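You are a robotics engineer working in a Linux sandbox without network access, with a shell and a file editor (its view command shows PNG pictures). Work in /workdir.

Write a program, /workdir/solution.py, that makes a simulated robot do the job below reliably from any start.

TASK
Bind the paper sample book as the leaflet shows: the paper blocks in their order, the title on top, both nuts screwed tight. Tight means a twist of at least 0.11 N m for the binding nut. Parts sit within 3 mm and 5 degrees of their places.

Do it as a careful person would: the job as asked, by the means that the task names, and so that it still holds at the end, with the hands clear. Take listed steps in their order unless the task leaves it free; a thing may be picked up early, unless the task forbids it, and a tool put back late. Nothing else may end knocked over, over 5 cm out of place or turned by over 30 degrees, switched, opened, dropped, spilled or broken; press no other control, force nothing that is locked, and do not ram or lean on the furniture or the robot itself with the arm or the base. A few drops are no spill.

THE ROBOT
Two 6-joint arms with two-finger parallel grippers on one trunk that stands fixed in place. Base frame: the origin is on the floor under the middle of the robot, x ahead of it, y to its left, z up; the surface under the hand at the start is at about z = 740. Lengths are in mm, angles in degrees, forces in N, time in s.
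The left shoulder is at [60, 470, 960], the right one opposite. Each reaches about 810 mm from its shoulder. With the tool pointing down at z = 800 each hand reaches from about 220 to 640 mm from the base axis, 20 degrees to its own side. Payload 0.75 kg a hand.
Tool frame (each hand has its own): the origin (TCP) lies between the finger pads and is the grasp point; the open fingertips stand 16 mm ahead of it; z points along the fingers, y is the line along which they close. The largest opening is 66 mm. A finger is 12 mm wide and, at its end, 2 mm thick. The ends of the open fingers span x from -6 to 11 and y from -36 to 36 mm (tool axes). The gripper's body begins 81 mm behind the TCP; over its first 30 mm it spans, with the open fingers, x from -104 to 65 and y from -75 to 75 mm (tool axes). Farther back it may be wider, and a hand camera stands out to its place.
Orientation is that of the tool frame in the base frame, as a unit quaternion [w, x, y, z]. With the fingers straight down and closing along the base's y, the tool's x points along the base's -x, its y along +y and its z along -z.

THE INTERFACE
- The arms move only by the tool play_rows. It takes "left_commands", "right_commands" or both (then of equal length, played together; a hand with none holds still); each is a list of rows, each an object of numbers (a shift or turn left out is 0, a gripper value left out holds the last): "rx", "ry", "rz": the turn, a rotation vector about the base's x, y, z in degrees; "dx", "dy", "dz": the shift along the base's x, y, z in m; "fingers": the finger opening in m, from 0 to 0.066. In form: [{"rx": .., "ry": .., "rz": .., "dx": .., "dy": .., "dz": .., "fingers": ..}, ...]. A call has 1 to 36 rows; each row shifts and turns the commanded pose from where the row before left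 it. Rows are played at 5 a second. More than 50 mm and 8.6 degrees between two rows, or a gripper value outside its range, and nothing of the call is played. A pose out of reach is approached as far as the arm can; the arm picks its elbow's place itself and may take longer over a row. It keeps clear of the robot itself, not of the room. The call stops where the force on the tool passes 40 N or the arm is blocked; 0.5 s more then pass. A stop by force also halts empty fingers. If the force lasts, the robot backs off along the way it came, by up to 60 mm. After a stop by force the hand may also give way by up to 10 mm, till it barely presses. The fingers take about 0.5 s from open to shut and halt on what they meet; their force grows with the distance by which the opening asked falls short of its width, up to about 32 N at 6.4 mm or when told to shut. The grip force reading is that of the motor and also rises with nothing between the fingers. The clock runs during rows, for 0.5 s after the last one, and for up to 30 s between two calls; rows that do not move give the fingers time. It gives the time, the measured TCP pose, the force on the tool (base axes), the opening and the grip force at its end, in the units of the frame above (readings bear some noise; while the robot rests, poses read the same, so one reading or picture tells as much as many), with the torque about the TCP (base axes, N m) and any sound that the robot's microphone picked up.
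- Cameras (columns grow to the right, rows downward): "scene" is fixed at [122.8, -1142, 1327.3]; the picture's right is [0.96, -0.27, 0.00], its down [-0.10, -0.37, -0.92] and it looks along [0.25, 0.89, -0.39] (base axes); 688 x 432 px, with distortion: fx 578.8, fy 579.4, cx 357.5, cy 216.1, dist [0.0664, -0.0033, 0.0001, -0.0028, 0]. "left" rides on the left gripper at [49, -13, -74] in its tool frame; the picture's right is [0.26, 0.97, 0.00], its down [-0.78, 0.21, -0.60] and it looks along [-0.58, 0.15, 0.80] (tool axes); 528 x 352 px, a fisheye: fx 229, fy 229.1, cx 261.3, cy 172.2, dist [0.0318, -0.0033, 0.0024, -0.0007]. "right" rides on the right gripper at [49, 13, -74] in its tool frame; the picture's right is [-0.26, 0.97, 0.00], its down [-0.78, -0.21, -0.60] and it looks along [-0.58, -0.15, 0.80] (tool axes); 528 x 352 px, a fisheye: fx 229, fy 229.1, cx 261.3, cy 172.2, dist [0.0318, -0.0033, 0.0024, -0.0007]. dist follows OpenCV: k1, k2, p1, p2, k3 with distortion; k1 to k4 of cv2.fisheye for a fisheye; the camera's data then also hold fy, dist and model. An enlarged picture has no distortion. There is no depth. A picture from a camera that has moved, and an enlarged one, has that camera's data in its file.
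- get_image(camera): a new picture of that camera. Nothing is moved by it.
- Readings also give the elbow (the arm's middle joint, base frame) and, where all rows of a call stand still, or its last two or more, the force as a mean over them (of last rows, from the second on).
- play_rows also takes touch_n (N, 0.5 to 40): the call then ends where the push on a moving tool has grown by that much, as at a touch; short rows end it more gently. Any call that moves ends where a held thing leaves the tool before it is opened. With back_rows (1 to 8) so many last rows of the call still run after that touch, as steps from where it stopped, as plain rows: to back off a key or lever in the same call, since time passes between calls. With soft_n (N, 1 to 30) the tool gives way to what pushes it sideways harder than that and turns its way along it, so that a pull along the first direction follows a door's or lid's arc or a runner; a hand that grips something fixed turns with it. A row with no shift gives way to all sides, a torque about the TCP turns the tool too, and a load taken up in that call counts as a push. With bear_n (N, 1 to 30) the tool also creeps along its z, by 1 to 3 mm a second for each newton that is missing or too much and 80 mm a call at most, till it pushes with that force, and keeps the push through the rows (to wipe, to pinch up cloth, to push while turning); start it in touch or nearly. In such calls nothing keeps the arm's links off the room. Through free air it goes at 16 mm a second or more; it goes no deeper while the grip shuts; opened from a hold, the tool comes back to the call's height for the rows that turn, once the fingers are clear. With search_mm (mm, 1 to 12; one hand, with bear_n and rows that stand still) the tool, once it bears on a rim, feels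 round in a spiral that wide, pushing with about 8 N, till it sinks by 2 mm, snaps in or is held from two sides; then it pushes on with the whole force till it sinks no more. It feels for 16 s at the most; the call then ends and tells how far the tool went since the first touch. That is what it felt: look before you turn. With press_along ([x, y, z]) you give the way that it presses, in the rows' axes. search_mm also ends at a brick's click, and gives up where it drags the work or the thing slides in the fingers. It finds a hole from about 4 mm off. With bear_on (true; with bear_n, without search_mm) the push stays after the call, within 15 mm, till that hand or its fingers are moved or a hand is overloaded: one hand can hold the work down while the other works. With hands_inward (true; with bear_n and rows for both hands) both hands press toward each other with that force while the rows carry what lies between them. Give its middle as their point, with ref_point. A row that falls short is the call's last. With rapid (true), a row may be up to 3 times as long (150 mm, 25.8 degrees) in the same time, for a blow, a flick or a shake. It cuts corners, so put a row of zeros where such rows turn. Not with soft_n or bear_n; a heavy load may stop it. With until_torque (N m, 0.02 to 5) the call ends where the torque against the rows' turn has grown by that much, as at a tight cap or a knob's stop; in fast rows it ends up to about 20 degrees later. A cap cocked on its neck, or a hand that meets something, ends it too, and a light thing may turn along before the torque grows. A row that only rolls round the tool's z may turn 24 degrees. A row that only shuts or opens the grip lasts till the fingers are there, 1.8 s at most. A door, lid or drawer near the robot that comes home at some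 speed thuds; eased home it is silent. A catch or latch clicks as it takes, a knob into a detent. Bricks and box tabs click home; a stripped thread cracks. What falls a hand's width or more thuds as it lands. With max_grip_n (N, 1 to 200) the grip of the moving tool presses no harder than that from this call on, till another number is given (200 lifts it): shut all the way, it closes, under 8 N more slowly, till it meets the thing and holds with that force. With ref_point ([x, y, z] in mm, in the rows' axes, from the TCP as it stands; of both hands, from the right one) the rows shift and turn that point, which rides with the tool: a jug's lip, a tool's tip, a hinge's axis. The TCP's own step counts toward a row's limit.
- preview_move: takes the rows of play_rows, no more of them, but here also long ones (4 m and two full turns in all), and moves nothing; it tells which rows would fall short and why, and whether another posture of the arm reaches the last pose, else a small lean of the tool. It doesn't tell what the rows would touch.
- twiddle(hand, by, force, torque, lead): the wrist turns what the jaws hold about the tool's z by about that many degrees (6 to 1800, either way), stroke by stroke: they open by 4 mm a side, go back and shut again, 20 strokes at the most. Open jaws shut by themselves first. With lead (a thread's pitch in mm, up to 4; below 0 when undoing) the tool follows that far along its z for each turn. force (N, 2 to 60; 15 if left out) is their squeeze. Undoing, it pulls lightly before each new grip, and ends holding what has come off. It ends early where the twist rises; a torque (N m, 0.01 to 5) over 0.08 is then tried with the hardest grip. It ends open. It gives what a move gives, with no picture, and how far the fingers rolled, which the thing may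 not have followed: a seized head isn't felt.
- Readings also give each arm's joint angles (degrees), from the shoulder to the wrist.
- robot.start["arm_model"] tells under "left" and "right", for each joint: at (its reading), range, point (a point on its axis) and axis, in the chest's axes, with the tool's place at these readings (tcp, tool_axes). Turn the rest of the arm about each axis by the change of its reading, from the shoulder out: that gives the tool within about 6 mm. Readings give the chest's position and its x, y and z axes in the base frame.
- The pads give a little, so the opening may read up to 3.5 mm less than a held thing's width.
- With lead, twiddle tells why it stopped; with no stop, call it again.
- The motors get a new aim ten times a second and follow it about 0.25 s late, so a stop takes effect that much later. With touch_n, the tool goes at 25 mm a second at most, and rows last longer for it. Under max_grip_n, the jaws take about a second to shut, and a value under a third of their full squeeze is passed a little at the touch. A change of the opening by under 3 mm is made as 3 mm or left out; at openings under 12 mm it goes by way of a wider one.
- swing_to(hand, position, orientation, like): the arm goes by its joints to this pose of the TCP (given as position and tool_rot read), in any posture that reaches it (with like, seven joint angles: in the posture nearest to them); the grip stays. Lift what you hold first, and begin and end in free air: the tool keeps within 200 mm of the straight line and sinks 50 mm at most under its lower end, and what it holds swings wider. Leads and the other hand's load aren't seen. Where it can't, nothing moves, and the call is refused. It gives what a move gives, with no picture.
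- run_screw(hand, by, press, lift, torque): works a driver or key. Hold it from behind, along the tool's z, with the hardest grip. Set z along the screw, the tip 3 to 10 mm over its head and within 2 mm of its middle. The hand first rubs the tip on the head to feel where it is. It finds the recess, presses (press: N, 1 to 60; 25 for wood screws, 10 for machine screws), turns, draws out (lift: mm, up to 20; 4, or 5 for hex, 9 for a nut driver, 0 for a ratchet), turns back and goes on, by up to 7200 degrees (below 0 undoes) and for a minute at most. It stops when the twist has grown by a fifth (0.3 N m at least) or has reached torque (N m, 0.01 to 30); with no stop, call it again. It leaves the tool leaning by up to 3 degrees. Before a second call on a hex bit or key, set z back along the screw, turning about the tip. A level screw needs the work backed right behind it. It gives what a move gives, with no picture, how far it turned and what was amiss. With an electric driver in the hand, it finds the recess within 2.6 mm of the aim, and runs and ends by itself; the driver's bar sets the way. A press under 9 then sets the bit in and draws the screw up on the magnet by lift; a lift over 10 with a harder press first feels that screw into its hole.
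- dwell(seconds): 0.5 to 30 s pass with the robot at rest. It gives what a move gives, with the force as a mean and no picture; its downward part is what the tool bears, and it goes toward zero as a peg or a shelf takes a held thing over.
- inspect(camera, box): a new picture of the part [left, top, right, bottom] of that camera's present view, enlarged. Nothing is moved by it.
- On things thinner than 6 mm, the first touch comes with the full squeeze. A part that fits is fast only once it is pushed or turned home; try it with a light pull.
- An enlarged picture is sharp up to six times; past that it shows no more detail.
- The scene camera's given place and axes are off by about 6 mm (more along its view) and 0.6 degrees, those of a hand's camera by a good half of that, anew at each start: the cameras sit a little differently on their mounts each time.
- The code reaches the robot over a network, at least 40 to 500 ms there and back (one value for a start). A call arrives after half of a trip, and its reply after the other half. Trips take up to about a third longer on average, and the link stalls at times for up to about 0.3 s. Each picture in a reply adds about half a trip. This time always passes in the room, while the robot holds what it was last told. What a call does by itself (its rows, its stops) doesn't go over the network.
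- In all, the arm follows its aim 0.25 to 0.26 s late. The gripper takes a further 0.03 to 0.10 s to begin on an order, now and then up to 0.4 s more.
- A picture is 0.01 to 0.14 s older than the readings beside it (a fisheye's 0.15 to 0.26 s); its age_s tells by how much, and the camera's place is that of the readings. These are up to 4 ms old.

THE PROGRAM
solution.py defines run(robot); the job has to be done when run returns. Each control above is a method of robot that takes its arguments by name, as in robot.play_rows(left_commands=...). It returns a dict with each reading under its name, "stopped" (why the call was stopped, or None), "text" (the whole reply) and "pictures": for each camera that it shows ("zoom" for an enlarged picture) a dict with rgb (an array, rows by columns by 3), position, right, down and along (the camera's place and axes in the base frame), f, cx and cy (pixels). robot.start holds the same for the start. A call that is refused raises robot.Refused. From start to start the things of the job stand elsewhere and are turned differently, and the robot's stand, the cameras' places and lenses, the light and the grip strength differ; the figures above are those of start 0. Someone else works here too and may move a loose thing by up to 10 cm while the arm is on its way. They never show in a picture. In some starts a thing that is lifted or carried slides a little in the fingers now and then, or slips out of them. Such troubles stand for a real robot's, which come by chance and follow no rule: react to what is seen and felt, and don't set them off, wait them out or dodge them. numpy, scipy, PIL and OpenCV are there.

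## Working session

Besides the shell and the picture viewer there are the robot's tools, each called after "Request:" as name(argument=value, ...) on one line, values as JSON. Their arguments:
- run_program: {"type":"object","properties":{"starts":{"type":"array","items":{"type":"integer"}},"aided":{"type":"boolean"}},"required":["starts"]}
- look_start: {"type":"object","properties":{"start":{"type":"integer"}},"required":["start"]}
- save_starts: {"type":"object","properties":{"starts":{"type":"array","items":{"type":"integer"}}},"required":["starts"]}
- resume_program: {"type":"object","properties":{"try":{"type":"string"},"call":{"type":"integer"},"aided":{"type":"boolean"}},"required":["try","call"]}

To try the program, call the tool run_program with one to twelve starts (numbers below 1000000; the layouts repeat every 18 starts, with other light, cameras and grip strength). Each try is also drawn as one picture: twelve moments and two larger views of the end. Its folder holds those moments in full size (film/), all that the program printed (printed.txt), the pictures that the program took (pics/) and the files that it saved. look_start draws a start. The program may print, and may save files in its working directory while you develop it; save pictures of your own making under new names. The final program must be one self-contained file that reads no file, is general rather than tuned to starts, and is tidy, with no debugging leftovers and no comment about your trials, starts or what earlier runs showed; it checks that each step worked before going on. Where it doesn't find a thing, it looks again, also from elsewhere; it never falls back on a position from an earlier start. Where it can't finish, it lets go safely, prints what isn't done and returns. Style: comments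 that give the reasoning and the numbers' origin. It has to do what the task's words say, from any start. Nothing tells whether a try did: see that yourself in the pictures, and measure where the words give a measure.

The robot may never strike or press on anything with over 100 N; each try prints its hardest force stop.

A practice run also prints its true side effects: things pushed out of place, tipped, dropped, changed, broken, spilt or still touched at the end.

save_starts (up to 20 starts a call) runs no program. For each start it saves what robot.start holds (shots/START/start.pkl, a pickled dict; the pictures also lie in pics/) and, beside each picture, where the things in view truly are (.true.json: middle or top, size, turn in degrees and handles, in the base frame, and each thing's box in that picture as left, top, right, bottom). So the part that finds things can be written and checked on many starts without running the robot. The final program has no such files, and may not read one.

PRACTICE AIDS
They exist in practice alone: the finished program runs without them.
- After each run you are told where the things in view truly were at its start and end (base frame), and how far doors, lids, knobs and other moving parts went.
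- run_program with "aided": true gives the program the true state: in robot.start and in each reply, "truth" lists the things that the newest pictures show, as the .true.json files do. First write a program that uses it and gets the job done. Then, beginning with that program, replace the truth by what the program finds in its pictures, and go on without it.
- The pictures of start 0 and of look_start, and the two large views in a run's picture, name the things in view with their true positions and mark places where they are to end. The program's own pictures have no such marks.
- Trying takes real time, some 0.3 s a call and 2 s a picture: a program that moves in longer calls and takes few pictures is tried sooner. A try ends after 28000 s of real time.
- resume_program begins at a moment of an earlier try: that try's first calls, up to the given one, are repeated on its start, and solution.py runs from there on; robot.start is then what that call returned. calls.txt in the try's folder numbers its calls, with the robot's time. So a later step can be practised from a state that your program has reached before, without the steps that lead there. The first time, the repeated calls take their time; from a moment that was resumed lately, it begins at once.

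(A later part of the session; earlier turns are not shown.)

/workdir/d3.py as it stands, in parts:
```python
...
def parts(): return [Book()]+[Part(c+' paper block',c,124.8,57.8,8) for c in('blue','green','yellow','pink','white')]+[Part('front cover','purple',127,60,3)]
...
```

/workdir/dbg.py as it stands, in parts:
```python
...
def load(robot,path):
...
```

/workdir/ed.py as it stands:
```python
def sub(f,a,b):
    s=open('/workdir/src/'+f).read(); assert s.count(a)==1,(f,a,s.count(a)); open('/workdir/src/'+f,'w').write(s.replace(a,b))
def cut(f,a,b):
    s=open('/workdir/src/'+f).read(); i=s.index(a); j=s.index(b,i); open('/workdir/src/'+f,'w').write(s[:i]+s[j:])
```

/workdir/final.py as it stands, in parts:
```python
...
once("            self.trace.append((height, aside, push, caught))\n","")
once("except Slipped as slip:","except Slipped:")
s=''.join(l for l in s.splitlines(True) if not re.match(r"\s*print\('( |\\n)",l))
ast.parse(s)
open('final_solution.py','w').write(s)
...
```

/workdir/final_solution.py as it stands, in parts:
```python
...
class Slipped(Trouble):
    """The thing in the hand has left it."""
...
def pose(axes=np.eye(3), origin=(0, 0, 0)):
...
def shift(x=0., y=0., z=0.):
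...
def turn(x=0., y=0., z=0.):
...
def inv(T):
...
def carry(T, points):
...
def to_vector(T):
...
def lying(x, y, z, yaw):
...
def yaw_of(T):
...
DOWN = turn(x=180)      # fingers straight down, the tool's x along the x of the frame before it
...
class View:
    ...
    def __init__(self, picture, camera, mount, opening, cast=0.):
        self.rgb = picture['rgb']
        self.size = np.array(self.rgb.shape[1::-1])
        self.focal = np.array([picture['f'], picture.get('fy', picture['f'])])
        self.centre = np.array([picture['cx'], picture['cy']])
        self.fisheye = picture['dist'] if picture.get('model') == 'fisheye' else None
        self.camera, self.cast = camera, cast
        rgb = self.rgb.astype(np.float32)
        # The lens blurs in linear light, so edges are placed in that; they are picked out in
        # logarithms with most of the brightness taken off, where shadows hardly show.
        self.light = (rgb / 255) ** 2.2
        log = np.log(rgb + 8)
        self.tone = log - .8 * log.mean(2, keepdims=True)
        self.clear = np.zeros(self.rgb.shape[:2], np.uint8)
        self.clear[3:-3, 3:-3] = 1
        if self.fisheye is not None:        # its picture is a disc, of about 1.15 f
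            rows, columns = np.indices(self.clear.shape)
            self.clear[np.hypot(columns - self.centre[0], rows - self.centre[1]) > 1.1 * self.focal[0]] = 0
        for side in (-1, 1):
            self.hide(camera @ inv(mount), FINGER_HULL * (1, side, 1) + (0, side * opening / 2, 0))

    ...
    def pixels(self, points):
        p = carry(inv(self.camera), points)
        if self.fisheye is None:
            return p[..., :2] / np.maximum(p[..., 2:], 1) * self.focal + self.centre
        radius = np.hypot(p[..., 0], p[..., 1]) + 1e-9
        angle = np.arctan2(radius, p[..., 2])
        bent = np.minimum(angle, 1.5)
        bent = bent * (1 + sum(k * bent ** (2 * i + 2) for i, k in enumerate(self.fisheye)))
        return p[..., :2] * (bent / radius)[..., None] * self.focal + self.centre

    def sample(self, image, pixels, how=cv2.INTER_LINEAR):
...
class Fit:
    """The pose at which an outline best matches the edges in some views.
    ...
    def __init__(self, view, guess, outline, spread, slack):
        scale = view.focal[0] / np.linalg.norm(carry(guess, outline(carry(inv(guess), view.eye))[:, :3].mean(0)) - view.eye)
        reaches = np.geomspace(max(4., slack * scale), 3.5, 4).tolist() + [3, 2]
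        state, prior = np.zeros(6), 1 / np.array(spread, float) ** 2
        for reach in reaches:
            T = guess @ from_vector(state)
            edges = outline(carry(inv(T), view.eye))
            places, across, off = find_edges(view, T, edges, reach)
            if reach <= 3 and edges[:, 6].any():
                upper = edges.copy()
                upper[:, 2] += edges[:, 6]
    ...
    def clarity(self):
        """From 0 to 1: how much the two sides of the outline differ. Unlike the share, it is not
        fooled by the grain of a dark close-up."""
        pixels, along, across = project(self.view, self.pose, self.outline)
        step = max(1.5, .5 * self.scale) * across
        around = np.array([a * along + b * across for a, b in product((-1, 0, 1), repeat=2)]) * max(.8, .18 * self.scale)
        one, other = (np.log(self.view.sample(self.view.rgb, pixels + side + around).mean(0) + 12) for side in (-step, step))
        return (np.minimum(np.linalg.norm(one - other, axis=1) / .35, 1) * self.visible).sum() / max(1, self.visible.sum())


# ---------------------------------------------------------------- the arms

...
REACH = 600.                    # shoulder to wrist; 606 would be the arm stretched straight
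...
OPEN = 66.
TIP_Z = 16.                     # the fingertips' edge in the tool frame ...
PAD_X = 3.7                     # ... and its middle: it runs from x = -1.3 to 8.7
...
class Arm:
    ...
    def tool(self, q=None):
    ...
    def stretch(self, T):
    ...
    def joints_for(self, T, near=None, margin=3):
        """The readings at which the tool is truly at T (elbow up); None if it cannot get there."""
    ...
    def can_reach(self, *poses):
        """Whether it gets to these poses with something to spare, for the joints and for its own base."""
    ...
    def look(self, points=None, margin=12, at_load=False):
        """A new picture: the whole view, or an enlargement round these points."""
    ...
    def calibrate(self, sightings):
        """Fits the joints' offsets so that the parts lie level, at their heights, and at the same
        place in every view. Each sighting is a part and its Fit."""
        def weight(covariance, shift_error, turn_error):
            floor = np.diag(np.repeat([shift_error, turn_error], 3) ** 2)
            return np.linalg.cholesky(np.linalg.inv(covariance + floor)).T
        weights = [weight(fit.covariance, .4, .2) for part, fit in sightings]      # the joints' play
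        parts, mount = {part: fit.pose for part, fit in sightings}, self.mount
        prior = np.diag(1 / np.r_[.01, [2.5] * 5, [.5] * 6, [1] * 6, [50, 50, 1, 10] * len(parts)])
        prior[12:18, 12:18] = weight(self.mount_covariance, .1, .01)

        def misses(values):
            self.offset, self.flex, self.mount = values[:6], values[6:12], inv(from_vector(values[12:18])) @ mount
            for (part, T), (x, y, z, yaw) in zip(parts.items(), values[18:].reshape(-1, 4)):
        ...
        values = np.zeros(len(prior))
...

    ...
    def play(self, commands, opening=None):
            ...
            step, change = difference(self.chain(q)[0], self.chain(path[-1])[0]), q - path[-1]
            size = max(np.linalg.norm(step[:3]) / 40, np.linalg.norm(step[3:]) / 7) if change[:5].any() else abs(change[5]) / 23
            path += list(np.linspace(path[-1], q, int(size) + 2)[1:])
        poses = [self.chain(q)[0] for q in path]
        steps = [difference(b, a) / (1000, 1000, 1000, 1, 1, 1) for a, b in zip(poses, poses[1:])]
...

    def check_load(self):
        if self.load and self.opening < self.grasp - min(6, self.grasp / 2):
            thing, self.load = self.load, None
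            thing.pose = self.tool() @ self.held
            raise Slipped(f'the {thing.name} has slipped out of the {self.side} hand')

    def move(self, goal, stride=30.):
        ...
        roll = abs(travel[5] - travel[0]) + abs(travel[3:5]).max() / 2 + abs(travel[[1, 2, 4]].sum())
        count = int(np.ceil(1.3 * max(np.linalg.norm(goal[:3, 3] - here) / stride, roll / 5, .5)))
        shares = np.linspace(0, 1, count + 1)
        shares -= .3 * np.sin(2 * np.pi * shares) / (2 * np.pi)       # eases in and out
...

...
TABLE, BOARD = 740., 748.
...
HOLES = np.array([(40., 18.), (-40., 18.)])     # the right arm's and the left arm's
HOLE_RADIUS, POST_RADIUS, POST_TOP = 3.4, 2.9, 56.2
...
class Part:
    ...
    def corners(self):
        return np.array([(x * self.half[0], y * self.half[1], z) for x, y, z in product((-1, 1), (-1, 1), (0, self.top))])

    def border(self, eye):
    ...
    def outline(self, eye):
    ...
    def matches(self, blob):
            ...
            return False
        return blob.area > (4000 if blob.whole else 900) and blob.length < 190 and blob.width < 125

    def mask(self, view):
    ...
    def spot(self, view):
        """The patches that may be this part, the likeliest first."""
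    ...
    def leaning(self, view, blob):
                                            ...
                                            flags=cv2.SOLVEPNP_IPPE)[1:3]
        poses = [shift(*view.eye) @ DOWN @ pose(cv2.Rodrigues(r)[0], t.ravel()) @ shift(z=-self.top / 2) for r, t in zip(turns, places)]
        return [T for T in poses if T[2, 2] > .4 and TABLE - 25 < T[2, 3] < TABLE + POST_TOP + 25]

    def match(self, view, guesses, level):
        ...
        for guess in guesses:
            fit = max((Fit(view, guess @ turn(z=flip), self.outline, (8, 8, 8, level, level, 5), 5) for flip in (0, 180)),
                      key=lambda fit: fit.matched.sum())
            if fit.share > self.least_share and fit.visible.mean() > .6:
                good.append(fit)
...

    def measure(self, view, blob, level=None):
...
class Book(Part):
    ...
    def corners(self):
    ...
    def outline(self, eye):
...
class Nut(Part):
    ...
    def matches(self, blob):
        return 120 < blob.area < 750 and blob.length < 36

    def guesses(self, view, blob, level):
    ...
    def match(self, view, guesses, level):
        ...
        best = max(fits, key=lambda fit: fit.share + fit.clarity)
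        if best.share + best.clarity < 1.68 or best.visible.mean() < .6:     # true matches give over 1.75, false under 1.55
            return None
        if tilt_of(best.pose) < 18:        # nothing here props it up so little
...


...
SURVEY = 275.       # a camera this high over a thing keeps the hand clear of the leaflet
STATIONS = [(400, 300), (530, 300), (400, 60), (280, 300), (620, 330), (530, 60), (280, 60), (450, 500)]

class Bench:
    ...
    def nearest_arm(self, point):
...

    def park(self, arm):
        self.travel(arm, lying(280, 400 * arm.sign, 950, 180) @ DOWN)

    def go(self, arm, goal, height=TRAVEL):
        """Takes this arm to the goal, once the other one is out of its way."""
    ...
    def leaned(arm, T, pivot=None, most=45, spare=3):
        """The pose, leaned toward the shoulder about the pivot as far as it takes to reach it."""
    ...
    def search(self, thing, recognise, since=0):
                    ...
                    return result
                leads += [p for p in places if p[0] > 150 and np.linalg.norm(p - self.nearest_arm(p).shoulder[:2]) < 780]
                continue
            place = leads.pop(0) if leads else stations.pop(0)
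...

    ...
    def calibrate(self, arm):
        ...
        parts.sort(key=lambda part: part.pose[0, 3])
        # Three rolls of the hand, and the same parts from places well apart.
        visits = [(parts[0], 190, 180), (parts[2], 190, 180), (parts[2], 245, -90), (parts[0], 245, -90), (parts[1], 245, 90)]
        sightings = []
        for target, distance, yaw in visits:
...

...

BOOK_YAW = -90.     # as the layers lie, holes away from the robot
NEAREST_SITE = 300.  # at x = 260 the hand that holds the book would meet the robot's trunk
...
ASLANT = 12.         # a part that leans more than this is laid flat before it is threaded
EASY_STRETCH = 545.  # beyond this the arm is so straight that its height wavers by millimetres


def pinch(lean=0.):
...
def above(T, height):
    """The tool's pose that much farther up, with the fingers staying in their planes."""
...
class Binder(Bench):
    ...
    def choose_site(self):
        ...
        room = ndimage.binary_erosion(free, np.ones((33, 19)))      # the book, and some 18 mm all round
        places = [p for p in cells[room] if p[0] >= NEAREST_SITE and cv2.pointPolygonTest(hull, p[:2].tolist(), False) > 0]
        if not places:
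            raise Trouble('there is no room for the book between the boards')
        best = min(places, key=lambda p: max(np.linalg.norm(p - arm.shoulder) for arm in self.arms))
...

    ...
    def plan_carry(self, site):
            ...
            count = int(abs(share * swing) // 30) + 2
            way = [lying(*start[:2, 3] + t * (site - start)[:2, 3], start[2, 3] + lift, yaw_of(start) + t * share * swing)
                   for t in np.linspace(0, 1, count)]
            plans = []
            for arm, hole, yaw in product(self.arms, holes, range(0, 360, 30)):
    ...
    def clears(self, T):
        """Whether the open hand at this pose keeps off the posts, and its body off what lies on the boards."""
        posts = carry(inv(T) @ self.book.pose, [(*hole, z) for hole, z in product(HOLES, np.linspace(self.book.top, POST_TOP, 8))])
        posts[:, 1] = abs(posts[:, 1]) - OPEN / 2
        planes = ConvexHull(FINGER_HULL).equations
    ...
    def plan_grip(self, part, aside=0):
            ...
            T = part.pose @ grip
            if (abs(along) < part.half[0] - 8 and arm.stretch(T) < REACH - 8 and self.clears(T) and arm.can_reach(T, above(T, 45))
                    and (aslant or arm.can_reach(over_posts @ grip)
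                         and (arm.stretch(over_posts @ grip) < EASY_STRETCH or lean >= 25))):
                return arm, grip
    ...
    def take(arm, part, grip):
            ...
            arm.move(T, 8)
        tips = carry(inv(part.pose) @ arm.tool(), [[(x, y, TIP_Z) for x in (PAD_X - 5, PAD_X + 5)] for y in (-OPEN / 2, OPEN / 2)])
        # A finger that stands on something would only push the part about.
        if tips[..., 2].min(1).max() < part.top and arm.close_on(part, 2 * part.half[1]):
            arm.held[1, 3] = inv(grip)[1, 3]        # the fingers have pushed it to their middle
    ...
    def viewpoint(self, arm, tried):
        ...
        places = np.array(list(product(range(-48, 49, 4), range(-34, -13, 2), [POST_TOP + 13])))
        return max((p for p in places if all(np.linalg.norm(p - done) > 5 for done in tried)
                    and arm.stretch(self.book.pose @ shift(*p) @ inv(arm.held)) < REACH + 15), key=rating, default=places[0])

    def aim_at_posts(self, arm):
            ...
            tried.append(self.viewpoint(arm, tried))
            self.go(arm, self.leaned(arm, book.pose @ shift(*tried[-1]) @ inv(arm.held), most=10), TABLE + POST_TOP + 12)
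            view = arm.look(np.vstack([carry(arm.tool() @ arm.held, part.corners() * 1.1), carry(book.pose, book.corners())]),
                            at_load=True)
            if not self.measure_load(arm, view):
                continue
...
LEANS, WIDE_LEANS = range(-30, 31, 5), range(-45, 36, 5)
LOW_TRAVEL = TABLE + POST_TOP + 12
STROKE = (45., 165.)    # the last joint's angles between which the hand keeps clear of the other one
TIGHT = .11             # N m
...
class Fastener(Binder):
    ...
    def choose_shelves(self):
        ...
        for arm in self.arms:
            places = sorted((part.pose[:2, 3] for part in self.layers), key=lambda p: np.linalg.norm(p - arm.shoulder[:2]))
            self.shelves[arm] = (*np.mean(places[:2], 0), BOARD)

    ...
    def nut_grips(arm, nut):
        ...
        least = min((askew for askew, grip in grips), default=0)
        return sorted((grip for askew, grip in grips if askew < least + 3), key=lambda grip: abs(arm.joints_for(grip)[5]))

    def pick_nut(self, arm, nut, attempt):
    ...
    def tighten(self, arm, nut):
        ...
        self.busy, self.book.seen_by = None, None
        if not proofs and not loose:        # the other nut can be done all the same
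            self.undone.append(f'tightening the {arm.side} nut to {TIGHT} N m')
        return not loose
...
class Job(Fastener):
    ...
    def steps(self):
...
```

```bash
cd /workdir && cat > t.py <<'E'
from ed import *
# --- b_view
sub('b_view.py','''        scale = view.focal[0] / np.linalg.norm(carry(guess, outline(carry(inv(guess), view.eye))[:, :3].mean(0)) - view.eye)
''','''        middle = carry(guess, outline(carry(inv(guess), view.eye))[:, :3].mean(0))
        scale = view.focal[0] / np.linalg.norm(middle - view.eye)       # pixels to the mm
''')
sub('b_view.py','''        around = np.array([a * along + b * across for a, b in product((-1, 0, 1), repeat=2)]) * max(.8, .18 * self.scale)
        one, other = (np.log(self.view.sample(self.view.rgb, pixels + side + around).mean(0) + 12) for side in (-step, step))
        return (np.minimum(np.linalg.norm(one - other, axis=1) / .35, 1) * self.visible).sum() / max(1, self.visible.sum())
''','''        around = np.array([a * along + b * across for a, b in product((-1, 0, 1), repeat=2)])
        one, other = (self.view.sample(self.view.rgb, pixels + side + around * max(.8, .18 * self.scale)).mean(0)
                      for side in (-step, step))
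        contrast = np.linalg.norm(np.log((one + 12) / (other + 12)), axis=1)        # 0.35 is a plain edge
        return (np.minimum(contrast / .35, 1) * self.visible).sum() / max(1, self.visible.sum())
''')
sub('b_view.py','''        log = np.log(rgb + 8)
''','''        log = np.log(rgb + 8)       # the 8 keeps down the grain of dark places
''')
sub('b_view.py','''        bent = np.minimum(angle, 1.5)
''','''        bent = np.minimum(angle, 1.5)       # beyond the rim the lens's polynomial would turn back
''')
# --- c_arm
sub('c_arm.py','''            size = max(np.linalg.norm(step[:3]) / 40, np.linalg.norm(step[3:]) / 7) if change[:5].any() else abs(change[5]) / 23
''','''            size = max(np.linalg.norm(step[:3]) / 40, np.linalg.norm(step[3:]) / 7)
            size = size if change[:5].any() else abs(change[5]) / 23
''')
sub('c_arm.py','''        if self.load and self.opening < self.grasp - min(6, self.grasp / 2):
            thing, self.load = self.load, None
            thing.pose = self.tool() @ self.held
            raise Slipped(f'the {thing.name} has slipped out of the {self.side} hand')
''','''        """The fingers keep squeezing, so they shut when their load has gone."""
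        if self.load and self.opening < self.grasp - min(6, self.grasp / 2):
            thing, self.load = self.load, None
            thing.pose = self.tool() @ self.held
            print(f'The {thing.name} has slipped out of the {self.side} hand.')
            raise Slipped(f'the {thing.name} is lost')
''')
sub('c_arm.py','''        prior = np.diag(1 / np.r_[.01, [2.5] * 5, [.5] * 6, [1] * 6, [50, 50, 1, 10] * len(parts)])
''','''        # How far each unknown may be off: the offsets (the first is left to `reconcile`), the flex
        # under the hand's weight, the mount, and each part's x, y, z and yaw.
        prior = np.diag(1 / np.r_[.01, [2.5] * 5, [.5] * 6, [1] * 6, [50, 50, 1, 10] * len(parts)])
''')
sub('c_arm.py','''        count = int(np.ceil(1.3 * max(np.linalg.norm(goal[:3, 3] - here) / stride, roll / 5, .5)))
''','''        count = int(np.ceil(1.3 * max(np.linalg.norm(goal[:3, 3] - here) / stride, roll / 5, .5)))    # 5 degrees a row
''')
# --- d_parts
sub('d_parts.py','''        return np.array([(x * self.half[0], y * self.half[1], z) for x, y, z in product((-1, 1), (-1, 1), (0, self.top))])
''','''        return np.array(list(product((-1, 1), (-1, 1), (0, 1)))) * (*self.half, self.top)
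''')
sub('d_parts.py','''        poses = [shift(*view.eye) @ DOWN @ pose(cv2.Rodrigues(r)[0], t.ravel()) @ shift(z=-self.top / 2) for r, t in zip(turns, places)]
''','''        poses = [shift(*view.eye) @ DOWN @ pose(cv2.Rodrigues(r)[0], t.ravel()) @ shift(z=-self.top / 2)
                 for r, t in zip(turns, places)]
''')
sub('d_parts.py','''            fit = max((Fit(view, guess @ turn(z=flip), self.outline, (8, 8, 8, level, level, 5), 5) for flip in (0, 180)),
                      key=lambda fit: fit.matched.sum())
''','''            fit = max((Fit(view, guess @ turn(z=flip), self.outline, (8, 8, 8, level, level, 5), 5)
                       for flip in (0, 180)), key=lambda fit: fit.matched.sum())
''')
sub('d_parts.py','''        if best.share + best.clarity < 1.68 or best.visible.mean() < .6:     # true matches give over 1.75, false under 1.55
''','''        if best.share + best.clarity < 1.68 or best.visible.mean() < .6:    # a nut gives over 1.75, else under 1.55
''')
sub('d_parts.py','''        return blob.area > (4000 if blob.whole else 900) and blob.length < 190 and blob.width < 125
''','''        # Its face has some 7400 mm2. A part that leans seems smaller, and one that lies high, larger.
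        return blob.area > (4000 if blob.whole else 900) and blob.length < 190 and blob.width < 125
''')
sub('d_parts.py','''        return 120 < blob.area < 750 and blob.length < 36
''','''        return 120 < blob.area < 750 and blob.length < 36       # its face has 300 mm2, and its side adds to that
''')
# --- e_bench
sub('e_bench.py','''                leads += [p for p in places if p[0] > 150 and np.linalg.norm(p - self.nearest_arm(p).shoulder[:2]) < 780]
''','''                leads += [p for p in places         # as far as they are on the table and within an arm's length
                          if p[0] > 150 and np.linalg.norm(p - self.nearest_arm(p).shoulder[:2]) < 780]
''')
sub('e_bench.py','''STATIONS = [(400, 300)''','''# What a search looks at in turn, on each arm's own side; together the views cover all that it can reach.
STATIONS = [(400, 300)''')
sub('e_bench.py','''        # Three rolls of the hand, and the same parts from places well apart.
        visits = [(parts[0], 190, 180), (parts[2], 190, 180), (parts[2], 245, -90), (parts[0], 245, -90), (parts[1], 245, 90)]
''','''        near, middle, far = parts
        # Three rolls of the hand, and the same parts from places well apart.
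        visits = [(near, 190, 180), (far, 190, 180), (far, 245, -90), (near, 245, -90), (middle, 245, 90)]
''')
sub('e_bench.py','''    def park(self, arm):
''','''    def park(self, arm):
        """High up on its own side, clear of the other arm and of its camera's view."""
''')
# --- f_bind
sub('f_bind.py','''        places = [p for p in cells[room] if p[0] >= NEAREST_SITE and cv2.pointPolygonTest(hull, p[:2].tolist(), False) > 0]
''','''        places = [p for p in cells[room]
                  if p[0] >= NEAREST_SITE and cv2.pointPolygonTest(hull, p[:2].tolist(), False) > 0]
''')
sub('f_bind.py','''            way = [lying(*start[:2, 3] + t * (site - start)[:2, 3], start[2, 3] + lift, yaw_of(start) + t * share * swing)
                   for t in np.linspace(0, 1, count)]
''','''            way = [lying(*start[:2, 3] + t * (site - start)[:2, 3], start[2, 3] + lift,
                         yaw_of(start) + t * share * swing) for t in np.linspace(0, 1, count)]
''')
sub('f_bind.py','''        posts = carry(inv(T) @ self.book.pose, [(*hole, z) for hole, z in product(HOLES, np.linspace(self.book.top, POST_TOP, 8))])
''','''        heights = np.linspace(self.book.top, POST_TOP, 8)
        posts = carry(inv(T) @ self.book.pose, [(*hole, z) for hole, z in product(HOLES, heights)])
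''')
sub('f_bind.py','''            if (abs(along) < part.half[0] - 8 and arm.stretch(T) < REACH - 8 and self.clears(T) and arm.can_reach(T, above(T, 45))
                    and (aslant''','''            if (abs(along) < part.half[0] - 8 and arm.stretch(T) < REACH - 8
                    and self.clears(T) and arm.can_reach(T, above(T, 45))
                    and (aslant''')
sub('f_bind.py','''        tips = carry(inv(part.pose) @ arm.tool(), [[(x, y, TIP_Z) for x in (PAD_X - 5, PAD_X + 5)] for y in (-OPEN / 2, OPEN / 2)])
''','''        tips = carry(inv(part.pose) @ arm.tool(),
                     [[(x, y, TIP_Z) for x in (PAD_X - 5, PAD_X + 5)] for y in (-OPEN / 2, OPEN / 2)])
''')
sub('f_bind.py','''        return max((p for p in places if all(np.linalg.norm(p - done) > 5 for done in tried)
                    and arm.stretch(self.book.pose @ shift(*p) @ inv(arm.held)) < REACH + 15), key=rating, default=places[0])
''','''        left = [p for p in places if all(np.linalg.norm(p - done) > 5 for done in tried)
                and arm.stretch(self.book.pose @ shift(*p) @ inv(arm.held)) < REACH + 15]
        return max(left, key=rating, default=places[0])
''')
sub('f_bind.py','''            self.go(arm, self.leaned(arm, book.pose @ shift(*tried[-1]) @ inv(arm.held), most=10), TABLE + POST_TOP + 12)
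            view = arm.look(np.vstack([carry(arm.tool() @ arm.held, part.corners() * 1.1), carry(book.pose, book.corners())]),
                            at_load=True)
''','''            self.go(arm, self.leaned(arm, book.pose @ shift(*tried[-1]) @ inv(arm.held), most=10), LOW_TRAVEL)
            both = np.vstack([carry(arm.tool() @ arm.held, part.corners() * 1.1), carry(book.pose, book.corners())])
            view = arm.look(both, at_load=True)
''')
sub('f_bind.py','''EASY_STRETCH = 545.  # beyond this the arm is so straight that its height wavers by millimetres
''','''EASY_STRETCH = 545.  # beyond this the arm is so straight that its height wavers by millimetres
LOW_TRAVEL = TABLE + POST_TOP + 12      # just clear of the posts, so that a load that slips has little way to fall
''')
sub('f_bind.py','''BOOK_YAW = -90.     # as''','''BOOK_YAW = -90.      # as''')
sub('g_nuts.py','''LOW_TRAVEL = TABLE + POST_TOP + 12
''','')
sub('g_nuts.py','''            places = sorted((part.pose[:2, 3] for part in self.layers), key=lambda p: np.linalg.norm(p - arm.shoulder[:2]))
''','''            places = [part.pose[:2, 3] for part in self.layers]
            places.sort(key=lambda place: np.linalg.norm(place - arm.shoulder[:2]))
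''')
sub('g_nuts.py','''        return sorted((grip for askew, grip in grips if askew < least + 3), key=lambda grip: abs(arm.joints_for(grip)[5]))
''','''        best = [grip for askew, grip in grips if askew < least + 3]
        return sorted(best, key=lambda grip: abs(arm.joints_for(grip)[5]))
''')
sub('g_nuts.py','''            except Slipped as slip:
                print(' ', slip)
''','''            except Slipped:
''')
sub('g_nuts.py','''        if not proofs and not loose:        # the other nut can be done all the same
''','''        if proofs:
            print(f'The {arm.side} nut is screwed down; the last twist read {met:.2f} N m.')
        elif not loose:         # the other nut can be done all the same
''')
E
python t.py && sed -i '/except Slipped as slip/d' final.py && python final.py && awk 'length>120 {print FILENAME": "FNR": "length": "$0}' final_solution.py; diff <(cat final_v1.py) final_solution.py | grep -c '^[<>]'
```

```text
1733 lines; longest 119 ; prints: ["print(f'The {thing.name} has slipped out of the {self.side} hand.')", "print(f'The {arm.side} nut is screwed down; the last twist read {met:.2f} N m.')", "print(f'Setback in {name}: {trouble}')", 'print(f\'Not done: {", ".join(undone)}.\' if undone else \'The book is bound, and both nuts are tight.\')']
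never used run
unused in match {'level'}
once only RETR_EXTERNAL
once only INTER_LINEAR
once only MORPH_OPEN
once only CHAIN_APPROX_SIMPLE
once only SOLVEPNP_IPPE
once only TCP
89
```

```bash
cd /workdir && python - <<'E'
from ed import *
sub('f_bind.py',"# just clear of the posts, so that a load that slips has little way to fall","# for short ways at the book: just clear of the posts' tips")
E
python final.py >/dev/null && cp final_solution.py solution.py && cp final_solution.py final_v2.py && cat > smoke.py <<'E'
import pickle,sys,numpy as np,importlib
import final_v1 as A, solution as B
class R: pass
r=R(); r.start=pickle.load(open('shots/4/start.pkl','rb'))
for M in (A,B):
    j=M.Job(r); p=j.layers[0]
    print(p.corners().sum(0), j.book.corners().shape, [n for n,_ in j.steps()][-3:])
    for arm,v in j.surveys:
        for part in j.layers:
            for b in part.spot(v)[:1]:
                f=part.measure(v,b,12)
                if f: print(arm.side,part.name,M.to_vector(f.pose).round(2),round(f.share,3),round(f.clarity,4))
E
OMP_NUM_THREADS=1 timeout 300 python smoke.py
```

```text
[1.42108547e-14 0.00000000e+00 3.20000000e+01] (10, 3) ['screwing on the first nut', 'screwing on the second nut', 'looking the book over']
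left blue block [ 375.04 -287.22  752.35    3.18   -6.65  -92.17] 0.974 0.9947
left green block [301.85 298.93 752.67  -2.53   0.9  -86.78] 1.0 0.9941
left white block [395.15 302.51 752.02  -3.61   1.06 -86.67] 1.0 0.9994
left front cover [ 468.55 -284.66  756.07   -3.96    2.83  -94.09] 0.967 0.9246
right blue block [ 3.7676e+02 -2.7416e+02  7.5376e+02 -1.6000e-01  3.6200e+00 -9.1730e+01] 1.0 1.0
right pink block [ 2.8194e+02 -2.7291e+02  7.5832e+02 -6.0000e-01  1.9400e+00 -9.1800e+01] 1.0 0.9953
right front cover [ 468.13 -274.87  752.97    5.61    0.86  -92.93] 0.892 0.9938
[1.42108547e-14 0.00000000e+00 3.20000000e+01] (10, 3) ['screwing on the first nut', 'screwing on the second nut', 'looking the book over']
left blue block [ 375.04 -287.22  752.35    3.18   -6.65  -92.17] 0.974 0.9947
left green block [301.85 298.93 752.67  -2.53   0.9  -86.78] 1.0 0.9941
left white block [395.15 302.51 752.02  -3.61   1.06 -86.67] 1.0 0.9994
left front cover [ 468.55 -284.66  756.07   -3.96    2.83  -94.09] 0.967 0.9246
right blue block [ 3.7676e+02 -2.7416e+02  7.5376e+02 -1.6000e-01  3.6200e+00 -9.1730e+01] 1.0 1.0
right pink block [ 2.8194e+02 -2.7291e+02  7.5832e+02 -6.0000e-01  1.9400e+00 -9.1800e+01] 1.0 0.9953
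right front cover [ 468.13 -274.87  752.97    5.61    0.86  -92.93] 0.892 0.9938
```

Request:
run_program(starts=[87,88,89,90,91,92,93,94,95,96,97,98], aided=false)

```text
start 87: the program ran to its end; ended at 1456 s after 1100 calls; force stops 0; side effects: none; picture: runs/057_start87/film.png
truly, at the start (base frame, mm): back cover middle [568.0, 21.0, 768.0], turned 85.0 degrees; blue paper block middle [501.0, -242.0, 760.0], turned -92.0 degrees; green paper block middle [380.0, 333.0, 760.0], turned -89.0 degrees; yellow paper block middle [570.0, 339.0, 760.0], turned -91.0 degrees; pink paper block middle [406.0, -240.0, 760.0], turned -92.0 degrees; white paper block middle [475.0, 336.0, 760.0], turned -88.0 degrees; front cover middle [596.0, -244.0, 757.0], turned -94.0 degrees; binding nut middle [467.0, 238.0, 753.0], turned -166.0 degrees; binding nut middle [632.0, -147.0, 753.0], turned -57.0 degrees; cover board middle [491.0, -232.0, 748.0], turned -91.0 degrees; paper board middle [465.0, 326.0, 748.0], turned -88.0 degrees
truly, at the end (base frame, mm): back cover middle [373.0, -2.0, 768.0], turned -93.0 degrees; blue paper block middle [373.0, -2.0, 747.0], turned -93.0 degrees; green paper block middle [373.0, -3.0, 755.0], turned -93.0 degrees; yellow paper block middle [373.0, -3.0, 763.0], turned -93.0 degrees; pink paper block middle [373.0, -2.0, 771.0], turned -93.0 degrees; white paper block middle [373.0, -2.0, 779.0], turned -93.0 degrees; front cover middle [373.0, -2.0, 784.0], turned -93.0 degrees; binding nut middle [393.0, 37.0, 797.0], turned -171.0 degrees; binding nut middle [632.0, -147.0, 753.0], turned -57.0 degrees; paper board middle [466.0, 325.0, 748.0], turned -88.0 degrees; cover board middle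 [491.0, -232.0, 748.0], turned -91.0 degrees
Setback in screwing on the first nut: the fingers cannot be set round the nut
Setback in screwing on the first nut: the fingers cannot be set round the nut
Setback in screwing on the first nut: the fingers cannot be set round the nut
Setback in screwing on the first nut: the fingers cannot be set round the nut
Not done: screwing on the first nut, screwing on the second nut, looking the book over.

start 88: the program ran to its end; ended at 1486 s after 919 calls; force stops 0; side effects: none; picture: runs/057_start88/film.png
truly, at the start (base frame, mm): back cover middle [531.0, 120.0, 768.0], turned -124.0 degrees; blue paper block middle [497.0, -251.0, 760.0], turned -95.0 degrees; green paper block middle [406.0, 387.0, 760.0], turned -93.0 degrees; yellow paper block middle [596.0, 379.0, 760.0], turned -96.0 degrees; pink paper block middle [403.0, -244.0, 760.0], turned -95.0 degrees; white paper block middle [501.0, 383.0, 760.0], turned -93.0 degrees; front cover middle [592.0, -258.0, 757.0], turned -97.0 degrees; binding nut middle [580.0, 471.0, 753.0], turned 82.0 degrees; binding nut middle [459.0, -151.0, 753.0], turned 139.0 degrees; paper board middle [490.0, 373.0, 748.0], turned -92.0 degrees; cover board middle [488.0, -240.0, 748.0], turned -94.0 degrees
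truly, at the end (base frame, mm): back cover middle [380.0, -1.0, 768.0], turned -92.0 degrees; blue paper block middle [379.0, 0.0, 747.0], turned -92.0 degrees; green paper block middle [379.0, 0.0, 755.0], turned -92.0 degrees; yellow paper block middle [379.0, 0.0, 763.0], turned -92.0 degrees; pink paper block middle [380.0, 0.0, 771.0], turned -92.0 degrees; white paper block middle [380.0, 0.0, 779.0], turned -92.0 degrees; front cover middle [380.0, -1.0, 784.0], turned -92.0 degrees; binding nut middle [399.0, 39.0, 791.0], turned -140.0 degrees; binding nut middle [396.0, -41.0, 791.0], turned 145.0 degrees; paper board middle [490.0, 373.0, 748.0], turned -92.0 degrees; cover board middle [488.0, -240.0, 748.0], turned -94.0 degrees
The right nut is screwed down; the last twist read 0.23 N m.
The left nut is screwed down; the last twist read 0.20 N m.
The book is bound, and both nuts are tight.

start 89: the program ran to its end; ended at 1496 s after 893 calls; force stops 0; side effects: none; picture: runs/057_start89/film.png
truly, at the start (base frame, mm): back cover middle [485.0, 138.0, 768.0], turned 123.0 degrees; blue paper block middle [498.0, -187.0, 760.0], turned -93.0 degrees; green paper block middle [409.0, 401.0, 760.0], turned -91.0 degrees; yellow paper block middle [599.0, 400.0, 760.0], turned -94.0 degrees; pink paper block middle [403.0, -183.0, 760.0], turned -94.0 degrees; white paper block middle [504.0, 401.0, 760.0], turned -90.0 degrees; front cover middle [593.0, -192.0, 757.0], turned -96.0 degrees; binding nut middle [338.0, 410.0, 750.0], turned -170.0 degrees; binding nut middle [564.0, -92.0, 753.0], turned 25.0 degrees; cover board middle [489.0, -177.0, 748.0], turned -93.0 degrees; paper board middle [494.0, 391.0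, 748.0], turned -90.0 degrees
truly, at the end (base frame, mm): back cover middle [386.0, 37.0, 768.0], turned -92.0 degrees; blue paper block middle [386.0, 36.0, 747.0], turned -92.0 degrees; green paper block middle [386.0, 36.0, 755.0], turned -92.0 degrees; yellow paper block middle [386.0, 37.0, 763.0], turned -91.0 degrees; pink paper block middle [386.0, 37.0, 771.0], turned -91.0 degrees; white paper block middle [386.0, 37.0, 779.0], turned -91.0 degrees; front cover middle [386.0, 37.0, 784.0], turned -91.0 degrees; binding nut middle [405.0, 76.0, 791.0], turned 131.0 degrees; binding nut middle [403.0, -4.0, 791.0], turned -108.0 degrees; paper board middle [493.0, 393.0, 748.0], turned -90.0 degrees; cover board middle [489.0, -177.0, 748.0], turned -93.0 degrees
The left nut is screwed down; the last twist read 0.20 N m.
The right nut is screwed down; the last twist read 0.20 N m.
The book is bound, and both nuts are tight.

start 90: the program ran to its end; ended at 566 s after 327 calls; force stops 0; side effects: none; picture: runs/057_start90/film.png
truly, at the start (base frame, mm): back cover middle [468.0, 54.0, 768.0], turned -54.0 degrees; blue paper block middle [399.0, -279.0, 760.0], turned -91.0 degrees; green paper block middle [313.0, 316.0, 760.0], turned -91.0 degrees; yellow paper block middle [503.0, 313.0, 760.0], turned -94.0 degrees; pink paper block middle [304.0, -280.0, 760.0], turned -91.0 degrees; white paper block middle [408.0, 315.0, 760.0], turned -91.0 degrees; front cover middle [494.0, -278.0, 757.0], turned -93.0 degrees; binding nut middle [466.0, 183.0, 753.0], turned 15.0 degrees; binding nut middle [505.0, -172.0, 753.0], turned 172.0 degrees; cover board middle [389.0, -269.0, 748.0], turned -90.0 degrees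; paper board middle [398.0, 305.0, 748.0], turned -91.0 degrees; sample book leaflet middle [705.0, 33.0, 873.0], turned -79.0 degrees
truly, at the end (base frame, mm): back cover middle [298.0, 4.0, 768.0], turned -92.0 degrees; blue paper block middle [298.0, 5.0, 747.0], turned -92.0 degrees; green paper block middle [314.0, 316.0, 777.0], turned -91.0 degrees; yellow paper block middle [527.0, 310.0, 760.0], turned -95.0 degrees; pink paper block middle [305.0, -279.0, 760.0], turned -91.0 degrees; white paper block middle [433.0, 313.0, 760.0], turned -91.0 degrees; front cover middle [495.0, -278.0, 757.0], turned -93.0 degrees; binding nut middle [488.0, 180.0, 753.0], turned 14.0 degrees; binding nut middle [505.0, -172.0, 753.0], turned 172.0 degrees; cover board middle [390.0, -269.0, 748.0], turned -90.0 degrees; paper board middle [423.0, 303.0, 748.0], turned -91.0 degrees
Setback in threading the green block: the green block is nowhere to be seen
Setback in threading the green block: the green block is nowhere to be seen
Setback in threading the green block: the green block is nowhere to be seen
Setback in threading the green block: the green block is nowhere to be seen
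Not done: threading the green block, threading the yellow block, threading the pink block, threading the white block, threading the front cover, screwing on the first nut, screwing on the second nut, looking the book over.

start 91: the program ran to its end; ended at 1354 s after 935 calls; force stops 0; side effects: none; picture: runs/057_start91/film.png
truly, at the start (base frame, mm): back cover middle [487.0, 40.0, 768.0], turned -125.0 degrees; blue paper block middle [482.0, -239.0, 760.0], turned -90.0 degrees; green paper block middle [401.0, 361.0, 760.0], turned -92.0 degrees; yellow paper block middle [591.0, 355.0, 760.0], turned -95.0 degrees; pink paper block middle [387.0, -240.0, 760.0], turned -90.0 degrees; white paper block middle [496.0, 358.0, 760.0], turned -92.0 degrees; front cover middle [577.0, -238.0, 757.0], turned -92.0 degrees; binding nut middle [463.0, 214.0, 750.0], turned 179.0 degrees; binding nut middle [594.0, -119.0, 753.0], turned 71.0 degrees; cover board middle [472.0, -229.0, 748.0], turned -89.0 degrees; paper board middle [485.0, 348.0, 748.0], turned -92.0 degrees
truly, at the end (base frame, mm): back cover middle [380.0, -4.0, 768.0], turned -91.0 degrees; blue paper block middle [380.0, -4.0, 747.0], turned -91.0 degrees; green paper block middle [380.0, -4.0, 755.0], turned -91.0 degrees; yellow paper block middle [381.0, -4.0, 763.0], turned -91.0 degrees; pink paper block middle [381.0, -4.0, 771.0], turned -91.0 degrees; white paper block middle [381.0, -4.0, 779.0], turned -91.0 degrees; front cover middle [381.0, -4.0, 784.0], turned -91.0 degrees; binding nut middle [399.0, 36.0, 791.0], turned -179.0 degrees; binding nut middle [398.0, -44.0, 791.0], turned 144.0 degrees; paper board middle [486.0, 348.0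, 748.0], turned -92.0 degrees; cover board middle [471.0, -227.0, 748.0], turned -89.0 degrees
The right nut is screwed down; the last twist read 0.22 N m.
The left nut is screwed down; the last twist read 0.18 N m.
The book is bound, and both nuts are tight.

start 92: the program ran to its end; ended at 1324 s after 916 calls; force stops 0; side effects: none; picture: runs/057_start92/film.png
truly, at the start (base frame, mm): back cover middle [536.0, 10.0, 768.0], turned 166.0 degrees; blue paper block middle [489.0, -280.0, 760.0], turned -95.0 degrees; green paper block middle [398.0, 357.0, 760.0], turned -98.0 degrees; yellow paper block middle [586.0, 332.0, 760.0], turned -101.0 degrees; pink paper block middle [395.0, -274.0, 760.0], turned -95.0 degrees; white paper block middle [492.0, 344.0, 760.0], turned -98.0 degrees; front cover middle [584.0, -287.0, 757.0], turned -97.0 degrees; binding nut middle [363.0, 219.0, 750.0], turned 0.0 degrees; binding nut middle [563.0, -153.0, 753.0], turned -33.0 degrees; cover board middle [480.0, -270.0, 748.0], turned -94.0 degrees
truly, at the end (base frame, mm): back cover middle [386.0, -6.0, 768.0], turned -89.0 degrees; blue paper block middle [386.0, -6.0, 747.0], turned -89.0 degrees; green paper block middle [386.0, -6.0, 755.0], turned -89.0 degrees; yellow paper block middle [386.0, -6.0, 763.0], turned -89.0 degrees; pink paper block middle [386.0, -6.0, 771.0], turned -89.0 degrees; white paper block middle [386.0, -6.0, 779.0], turned -89.0 degrees; front cover middle [386.0, -6.0, 784.0], turned -89.0 degrees; binding nut middle [404.0, 34.0, 791.0], turned -104.0 degrees; binding nut middle [405.0, -46.0, 791.0], turned 38.0 degrees; paper board middle [484.0, 337.0, 748.0], turned -97.0 degrees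; cover board middle [483.0, -266.0, 748.0], turned -94.0 degrees
The right nut is screwed down; the last twist read 0.14 N m.
The left nut is screwed down; the last twist read 0.20 N m.
The book is bound, and both nuts are tight.

start 93: the program ran to its end; ended at 1165 s after 791 calls; force stops 0; side effects: none; picture: runs/057_start93/film.png
truly, at the start (base frame, mm): back cover middle [473.0, 32.0, 768.0], turned -122.0 degrees; blue paper block middle [389.0, -266.0, 760.0], turned -96.0 degrees; green paper block middle [297.0, 346.0, 760.0], turned -81.0 degrees; yellow paper block middle [484.0, 376.0, 760.0], turned -84.0 degrees; pink paper block middle [294.0, -258.0, 760.0], turned -96.0 degrees; white paper block middle [390.0, 361.0, 760.0], turned -81.0 degrees; front cover middle [483.0, -273.0, 757.0], turned -98.0 degrees; binding nut middle [527.0, 285.0, 753.0], turned 88.0 degrees; binding nut middle [344.0, -175.0, 753.0], turned -98.0 degrees; cover board middle [379.0, -255.0, 748.0], turned -95.0 degrees; paper board middle [382.0, 349.0, 748.0], turned -81.0 degrees; sample book leaflet middle [700.0, -60.0, 873.0], turned -92.0 degrees
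truly, at the end (base frame, mm): back cover middle [315.0, -5.0, 768.0], turned -91.0 degrees; blue paper block middle [314.0, -4.0, 747.0], turned -91.0 degrees; green paper block middle [315.0, -4.0, 755.0], turned -91.0 degrees; yellow paper block middle [314.0, -4.0, 763.0], turned -91.0 degrees; pink paper block middle [315.0, -4.0, 771.0], turned -91.0 degrees; white paper block middle [315.0, -5.0, 779.0], turned -91.0 degrees; front cover middle [315.0, -5.0, 784.0], turned -91.0 degrees; binding nut middle [333.0, 35.0, 791.0], turned -42.0 degrees; binding nut middle [332.0, -45.0, 791.0], turned -117.0 degrees; paper board middle [382.0, 349.0, 748.0], turned -81.0 degrees; cover board middle [380.0, -255.0, 748.0], turned -95.0 degrees
The right nut is screwed down; the last twist read 0.18 N m.
The left nut is screwed down; the last twist read 0.14 N m.
The book is bound, and both nuts are tight.

start 94: the program ran to its end; ended at 1268 s after 775 calls; force stops 0; side effects: none; picture: runs/057_start94/film.png
truly, at the start (base frame, mm): back cover middle [412.0, 30.0, 768.0], turned -102.0 degrees; blue paper block middle [399.0, -279.0, 760.0], turned -90.0 degrees; green paper block middle [305.0, 299.0, 760.0], turned -84.0 degrees; yellow paper block middle [494.0, 319.0, 760.0], turned -87.0 degrees; pink paper block middle [304.0, -281.0, 760.0], turned -90.0 degrees; white paper block middle [399.0, 309.0, 760.0], turned -84.0 degrees; front cover middle [494.0, -277.0, 757.0], turned -92.0 degrees; binding nut middle [479.0, 193.0, 753.0], turned 4.0 degrees; binding nut middle [330.0, -154.0, 753.0], turned 28.0 degrees; cover board middle [389.0, -269.0, 748.0], turned -89.0 degrees; paper board middle [390.0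, 298.0, 748.0], turned -84.0 degrees; sample book leaflet middle [701.0, -46.0, 873.0], turned -82.0 degrees
truly, at the end (base frame, mm): back cover middle [314.0, -1.0, 768.0], turned -90.0 degrees; blue paper block middle [314.0, 0.0, 747.0], turned -90.0 degrees; green paper block middle [314.0, -1.0, 755.0], turned -90.0 degrees; yellow paper block middle [314.0, -1.0, 763.0], turned -90.0 degrees; pink paper block middle [314.0, -1.0, 771.0], turned -90.0 degrees; white paper block middle [314.0, -1.0, 779.0], turned -89.0 degrees; front cover middle [314.0, 0.0, 784.0], turned -89.0 degrees; binding nut middle [332.0, 39.0, 791.0], turned -97.0 degrees; binding nut middle [332.0, -41.0, 791.0], turned -28.0 degrees; paper board middle [390.0, 298.0, 748.0], turned -84.0 degrees; cover board middle [389.0, -269.0, 748.0], turned -89.0 degrees
The left nut is screwed down; the last twist read 0.14 N m.
The right nut is screwed down; the last twist read 0.14 N m.
The book is bound, and both nuts are tight.

start 95: the program ran to its end; ended at 1506 s after 1040 calls; force stops 0; side effects: none; picture: runs/057_start95/film.png
truly, at the start (base frame, mm): back cover middle [599.0, -39.0, 768.0], turned -14.0 degrees; blue paper block middle [540.0, -305.0, 760.0], turned -91.0 degrees; green paper block middle [443.0, 304.0, 760.0], turned -94.0 degrees; yellow paper block middle [633.0, 294.0, 760.0], turned -97.0 degrees; pink paper block middle [445.0, -305.0, 760.0], turned -91.0 degrees; white paper block middle [538.0, 299.0, 760.0], turned -93.0 degrees; front cover middle [635.0, -305.0, 757.0], turned -93.0 degrees; binding nut middle [469.0, 399.0, 753.0], turned -100.0 degrees; binding nut middle [442.0, -191.0, 753.0],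 turned -158.0 degrees; cover board middle [530.0, -295.0, 748.0], turned -90.0 degrees; paper board middle [528.0, 289.0, 748.0], turned -93.0 degrees
truly, at the end (base frame, mm): back cover middle [420.0, 4.0, 768.0], turned -85.0 degrees; blue paper block middle [419.0, 4.0, 747.0], turned -85.0 degrees; green paper block middle [419.0, 4.0, 755.0], turned -85.0 degrees; yellow paper block middle [420.0, 4.0, 763.0], turned -85.0 degrees; pink paper block middle [420.0, 4.0, 771.0], turned -85.0 degrees; white paper block middle [420.0, 4.0, 779.0], turned -85.0 degrees; front cover middle [420.0, 4.0, 784.0], turned -85.0 degrees; binding nut middle [434.0, 45.0, 791.0], turned 97.0 degrees; binding nut middle [441.0, -34.0, 791.0], turned 176.0 degrees; paper board middle [528.0, 289.0, 748.0], turned -93.0 degrees; cover board middle [530.0, -295.0, 748.0], turned -90.0 degrees
The right nut is screwed down; the last twist read 0.20 N m.
The left nut is screwed down; the last twist read 0.24 N m.
The book is bound, and both nuts are tight.

start 96: the program ran to its end; ended at 1759 s after 1021 calls; force stops 0; side effects: none; picture: runs/057_start96/film.png
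truly, at the start (base frame, mm): back cover middle [402.0, 112.0, 768.0], turned -82.0 degrees; blue paper block middle [380.0, -255.0, 760.0], turned -95.0 degrees; green paper block middle [289.0, 402.0, 760.0], turned -85.0 degrees; yellow paper block middle [478.0, 420.0, 760.0], turned -88.0 degrees; pink paper block middle [285.0, -248.0, 760.0], turned -95.0 degrees; white paper block middle [384.0, 411.0, 760.0], turned -85.0 degrees; front cover middle [475.0, -261.0, 757.0], turned -97.0 degrees; binding nut middle [284.0, 279.0, 753.0], turned 177.0 degrees; binding nut middle [397.0, -115.0, 750.0], turned -171.0 degrees; sample book leaflet middle [658.0, 120.0, 873.0], turned -88.0 degrees; cover board middle [371.0, -244.0, 748.0], turned -94.0 degrees; paper board middle [375.0, 400.0, 748.0], turned -84.0 degrees
truly, at the end (base frame, mm): back cover middle [302.0, -4.0, 768.0], turned -92.0 degrees; blue paper block middle [302.0, -4.0, 747.0], turned -92.0 degrees; green paper block middle [301.0, -4.0, 755.0], turned -92.0 degrees; yellow paper block middle [302.0, -4.0, 763.0], turned -92.0 degrees; pink paper block middle [302.0, -4.0, 771.0], turned -91.0 degrees; white paper block middle [302.0, -4.0, 779.0], turned -91.0 degrees; front cover middle [302.0, -4.0, 784.0], turned -91.0 degrees; binding nut middle [321.0, 35.0, 791.0], turned 65.0 degrees; binding nut middle [318.0, -45.0, 791.0], turned 40.0 degrees; paper board middle [375.0, 400.0, 748.0], turned -84.0 degrees; cover board middle [372.0, -245.0, 748.0], turned -94.0 degrees
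The green block has slipped out of the left hand.
The right nut is screwed down; the last twist read 0.15 N m.
The left nut is screwed down; the last twist read 0.20 N m.
The book is bound, and both nuts are tight.

start 97: the program ran to its end; ended at 1576 s after 995 calls; force stops 0; side effects: none; picture: runs/057_start97/film.png
truly, at the start (base frame, mm): back cover middle [472.0, 18.0, 768.0], turned -60.0 degrees; blue paper block middle [442.0, -268.0, 760.0], turned -89.0 degrees; green paper block middle [347.0, 361.0, 760.0], turned -91.0 degrees; yellow paper block middle [537.0, 361.0, 760.0], turned -93.0 degrees; pink paper block middle [347.0, -270.0, 760.0], turned -90.0 degrees; white paper block middle [442.0, 361.0, 760.0], turned -90.0 degrees; front cover middle [537.0, -266.0, 757.0], turned -92.0 degrees; binding nut middle [416.0, 233.0, 753.0], turned 147.0 degrees; binding nut middle [419.0, -367.0, 753.0], turned -123.0 degrees; cover board middle [432.0, -258.0, 748.0], turned -89.0 degrees; paper board middle [432.0, 351.0, 748.0], turned -90.0 degrees; sample book leaflet middle [755.0, 27.0, 873.0], turned -102.0 degrees
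truly, at the end (base frame, mm): back cover middle [333.0, -1.0, 768.0], turned -93.0 degrees; blue paper block middle [333.0, -1.0, 747.0], turned -92.0 degrees; green paper block middle [333.0, -1.0, 755.0], turned -92.0 degrees; yellow paper block middle [333.0, -1.0, 763.0], turned -92.0 degrees; pink paper block middle [333.0, -1.0, 771.0], turned -92.0 degrees; white paper block middle [333.0, -1.0, 779.0], turned -92.0 degrees; front cover middle [333.0, 0.0, 784.0], turned -92.0 degrees; binding nut middle [353.0, 38.0, 791.0], turned 56.0 degrees; binding nut middle [349.0, -41.0, 791.0], turned -177.0 degrees; paper board middle [432.0, 351.0, 748.0], turned -90.0 degrees; cover board middle [432.0, -258.0, 748.0], turned -89.0 degrees
The left nut is screwed down; the last twist read 0.14 N m.
The right nut is screwed down; the last twist read 0.15 N m.
The book is bound, and both nuts are tight.

start 98: the program ran to its end; ended at 2165 s after 1290 calls; force stops 2, the hardest at 40 N; side effects: none; picture: runs/057_start98/film.png
truly, at the start (base frame, mm): back cover middle [522.0, 68.0, 768.0], turned 104.0 degrees; blue paper block middle [440.0, -204.0, 760.0], turned -94.0 degrees; green paper block middle [356.0, 339.0, 760.0], turned -89.0 degrees; yellow paper block middle [546.0, 343.0, 760.0], turned -92.0 degrees; pink paper block middle [345.0, -198.0, 760.0], turned -95.0 degrees; white paper block middle [451.0, 341.0, 760.0], turned -89.0 degrees; front cover middle [535.0, -210.0, 757.0], turned -97.0 degrees; binding nut middle [298.0, 319.0, 753.0], turned 136.0 degrees; binding nut middle [530.0, -80.0, 753.0], turned -46.0 degrees; cover board middle [431.0, -193.0, 748.0], turned -94.0 degrees; paper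 board middle [441.0, 331.0, 748.0], turned -89.0 degrees
truly, at the end (base frame, mm): back cover middle [304.0, -2.0, 768.0], turned -91.0 degrees; blue paper block middle [304.0, -3.0, 747.0], turned -91.0 degrees; green paper block middle [304.0, -3.0, 755.0], turned -91.0 degrees; yellow paper block middle [304.0, -3.0, 763.0], turned -91.0 degrees; pink paper block middle [304.0, -3.0, 771.0], turned -91.0 degrees; white paper block middle [304.0, -3.0, 779.0], turned -91.0 degrees; front cover middle [304.0, -3.0, 784.0], turned -91.0 degrees; binding nut middle [321.0, -43.0, 791.0], turned 119.0 degrees; binding nut middle [323.0, 37.0, 791.0], turned 55.0 degrees; paper board middle [449.0, 330.0, 748.0], turned -89.0 degrees; cover board middle [430.0, -197.0, 748.0], turned -93.0 degrees
The nut has slipped out of the right hand.
The left nut is screwed down; the last twist read 0.20 N m.
The right nut is screwed down; the last twist read 0.19 N m.
The book is bound, and both nuts are tight.
```

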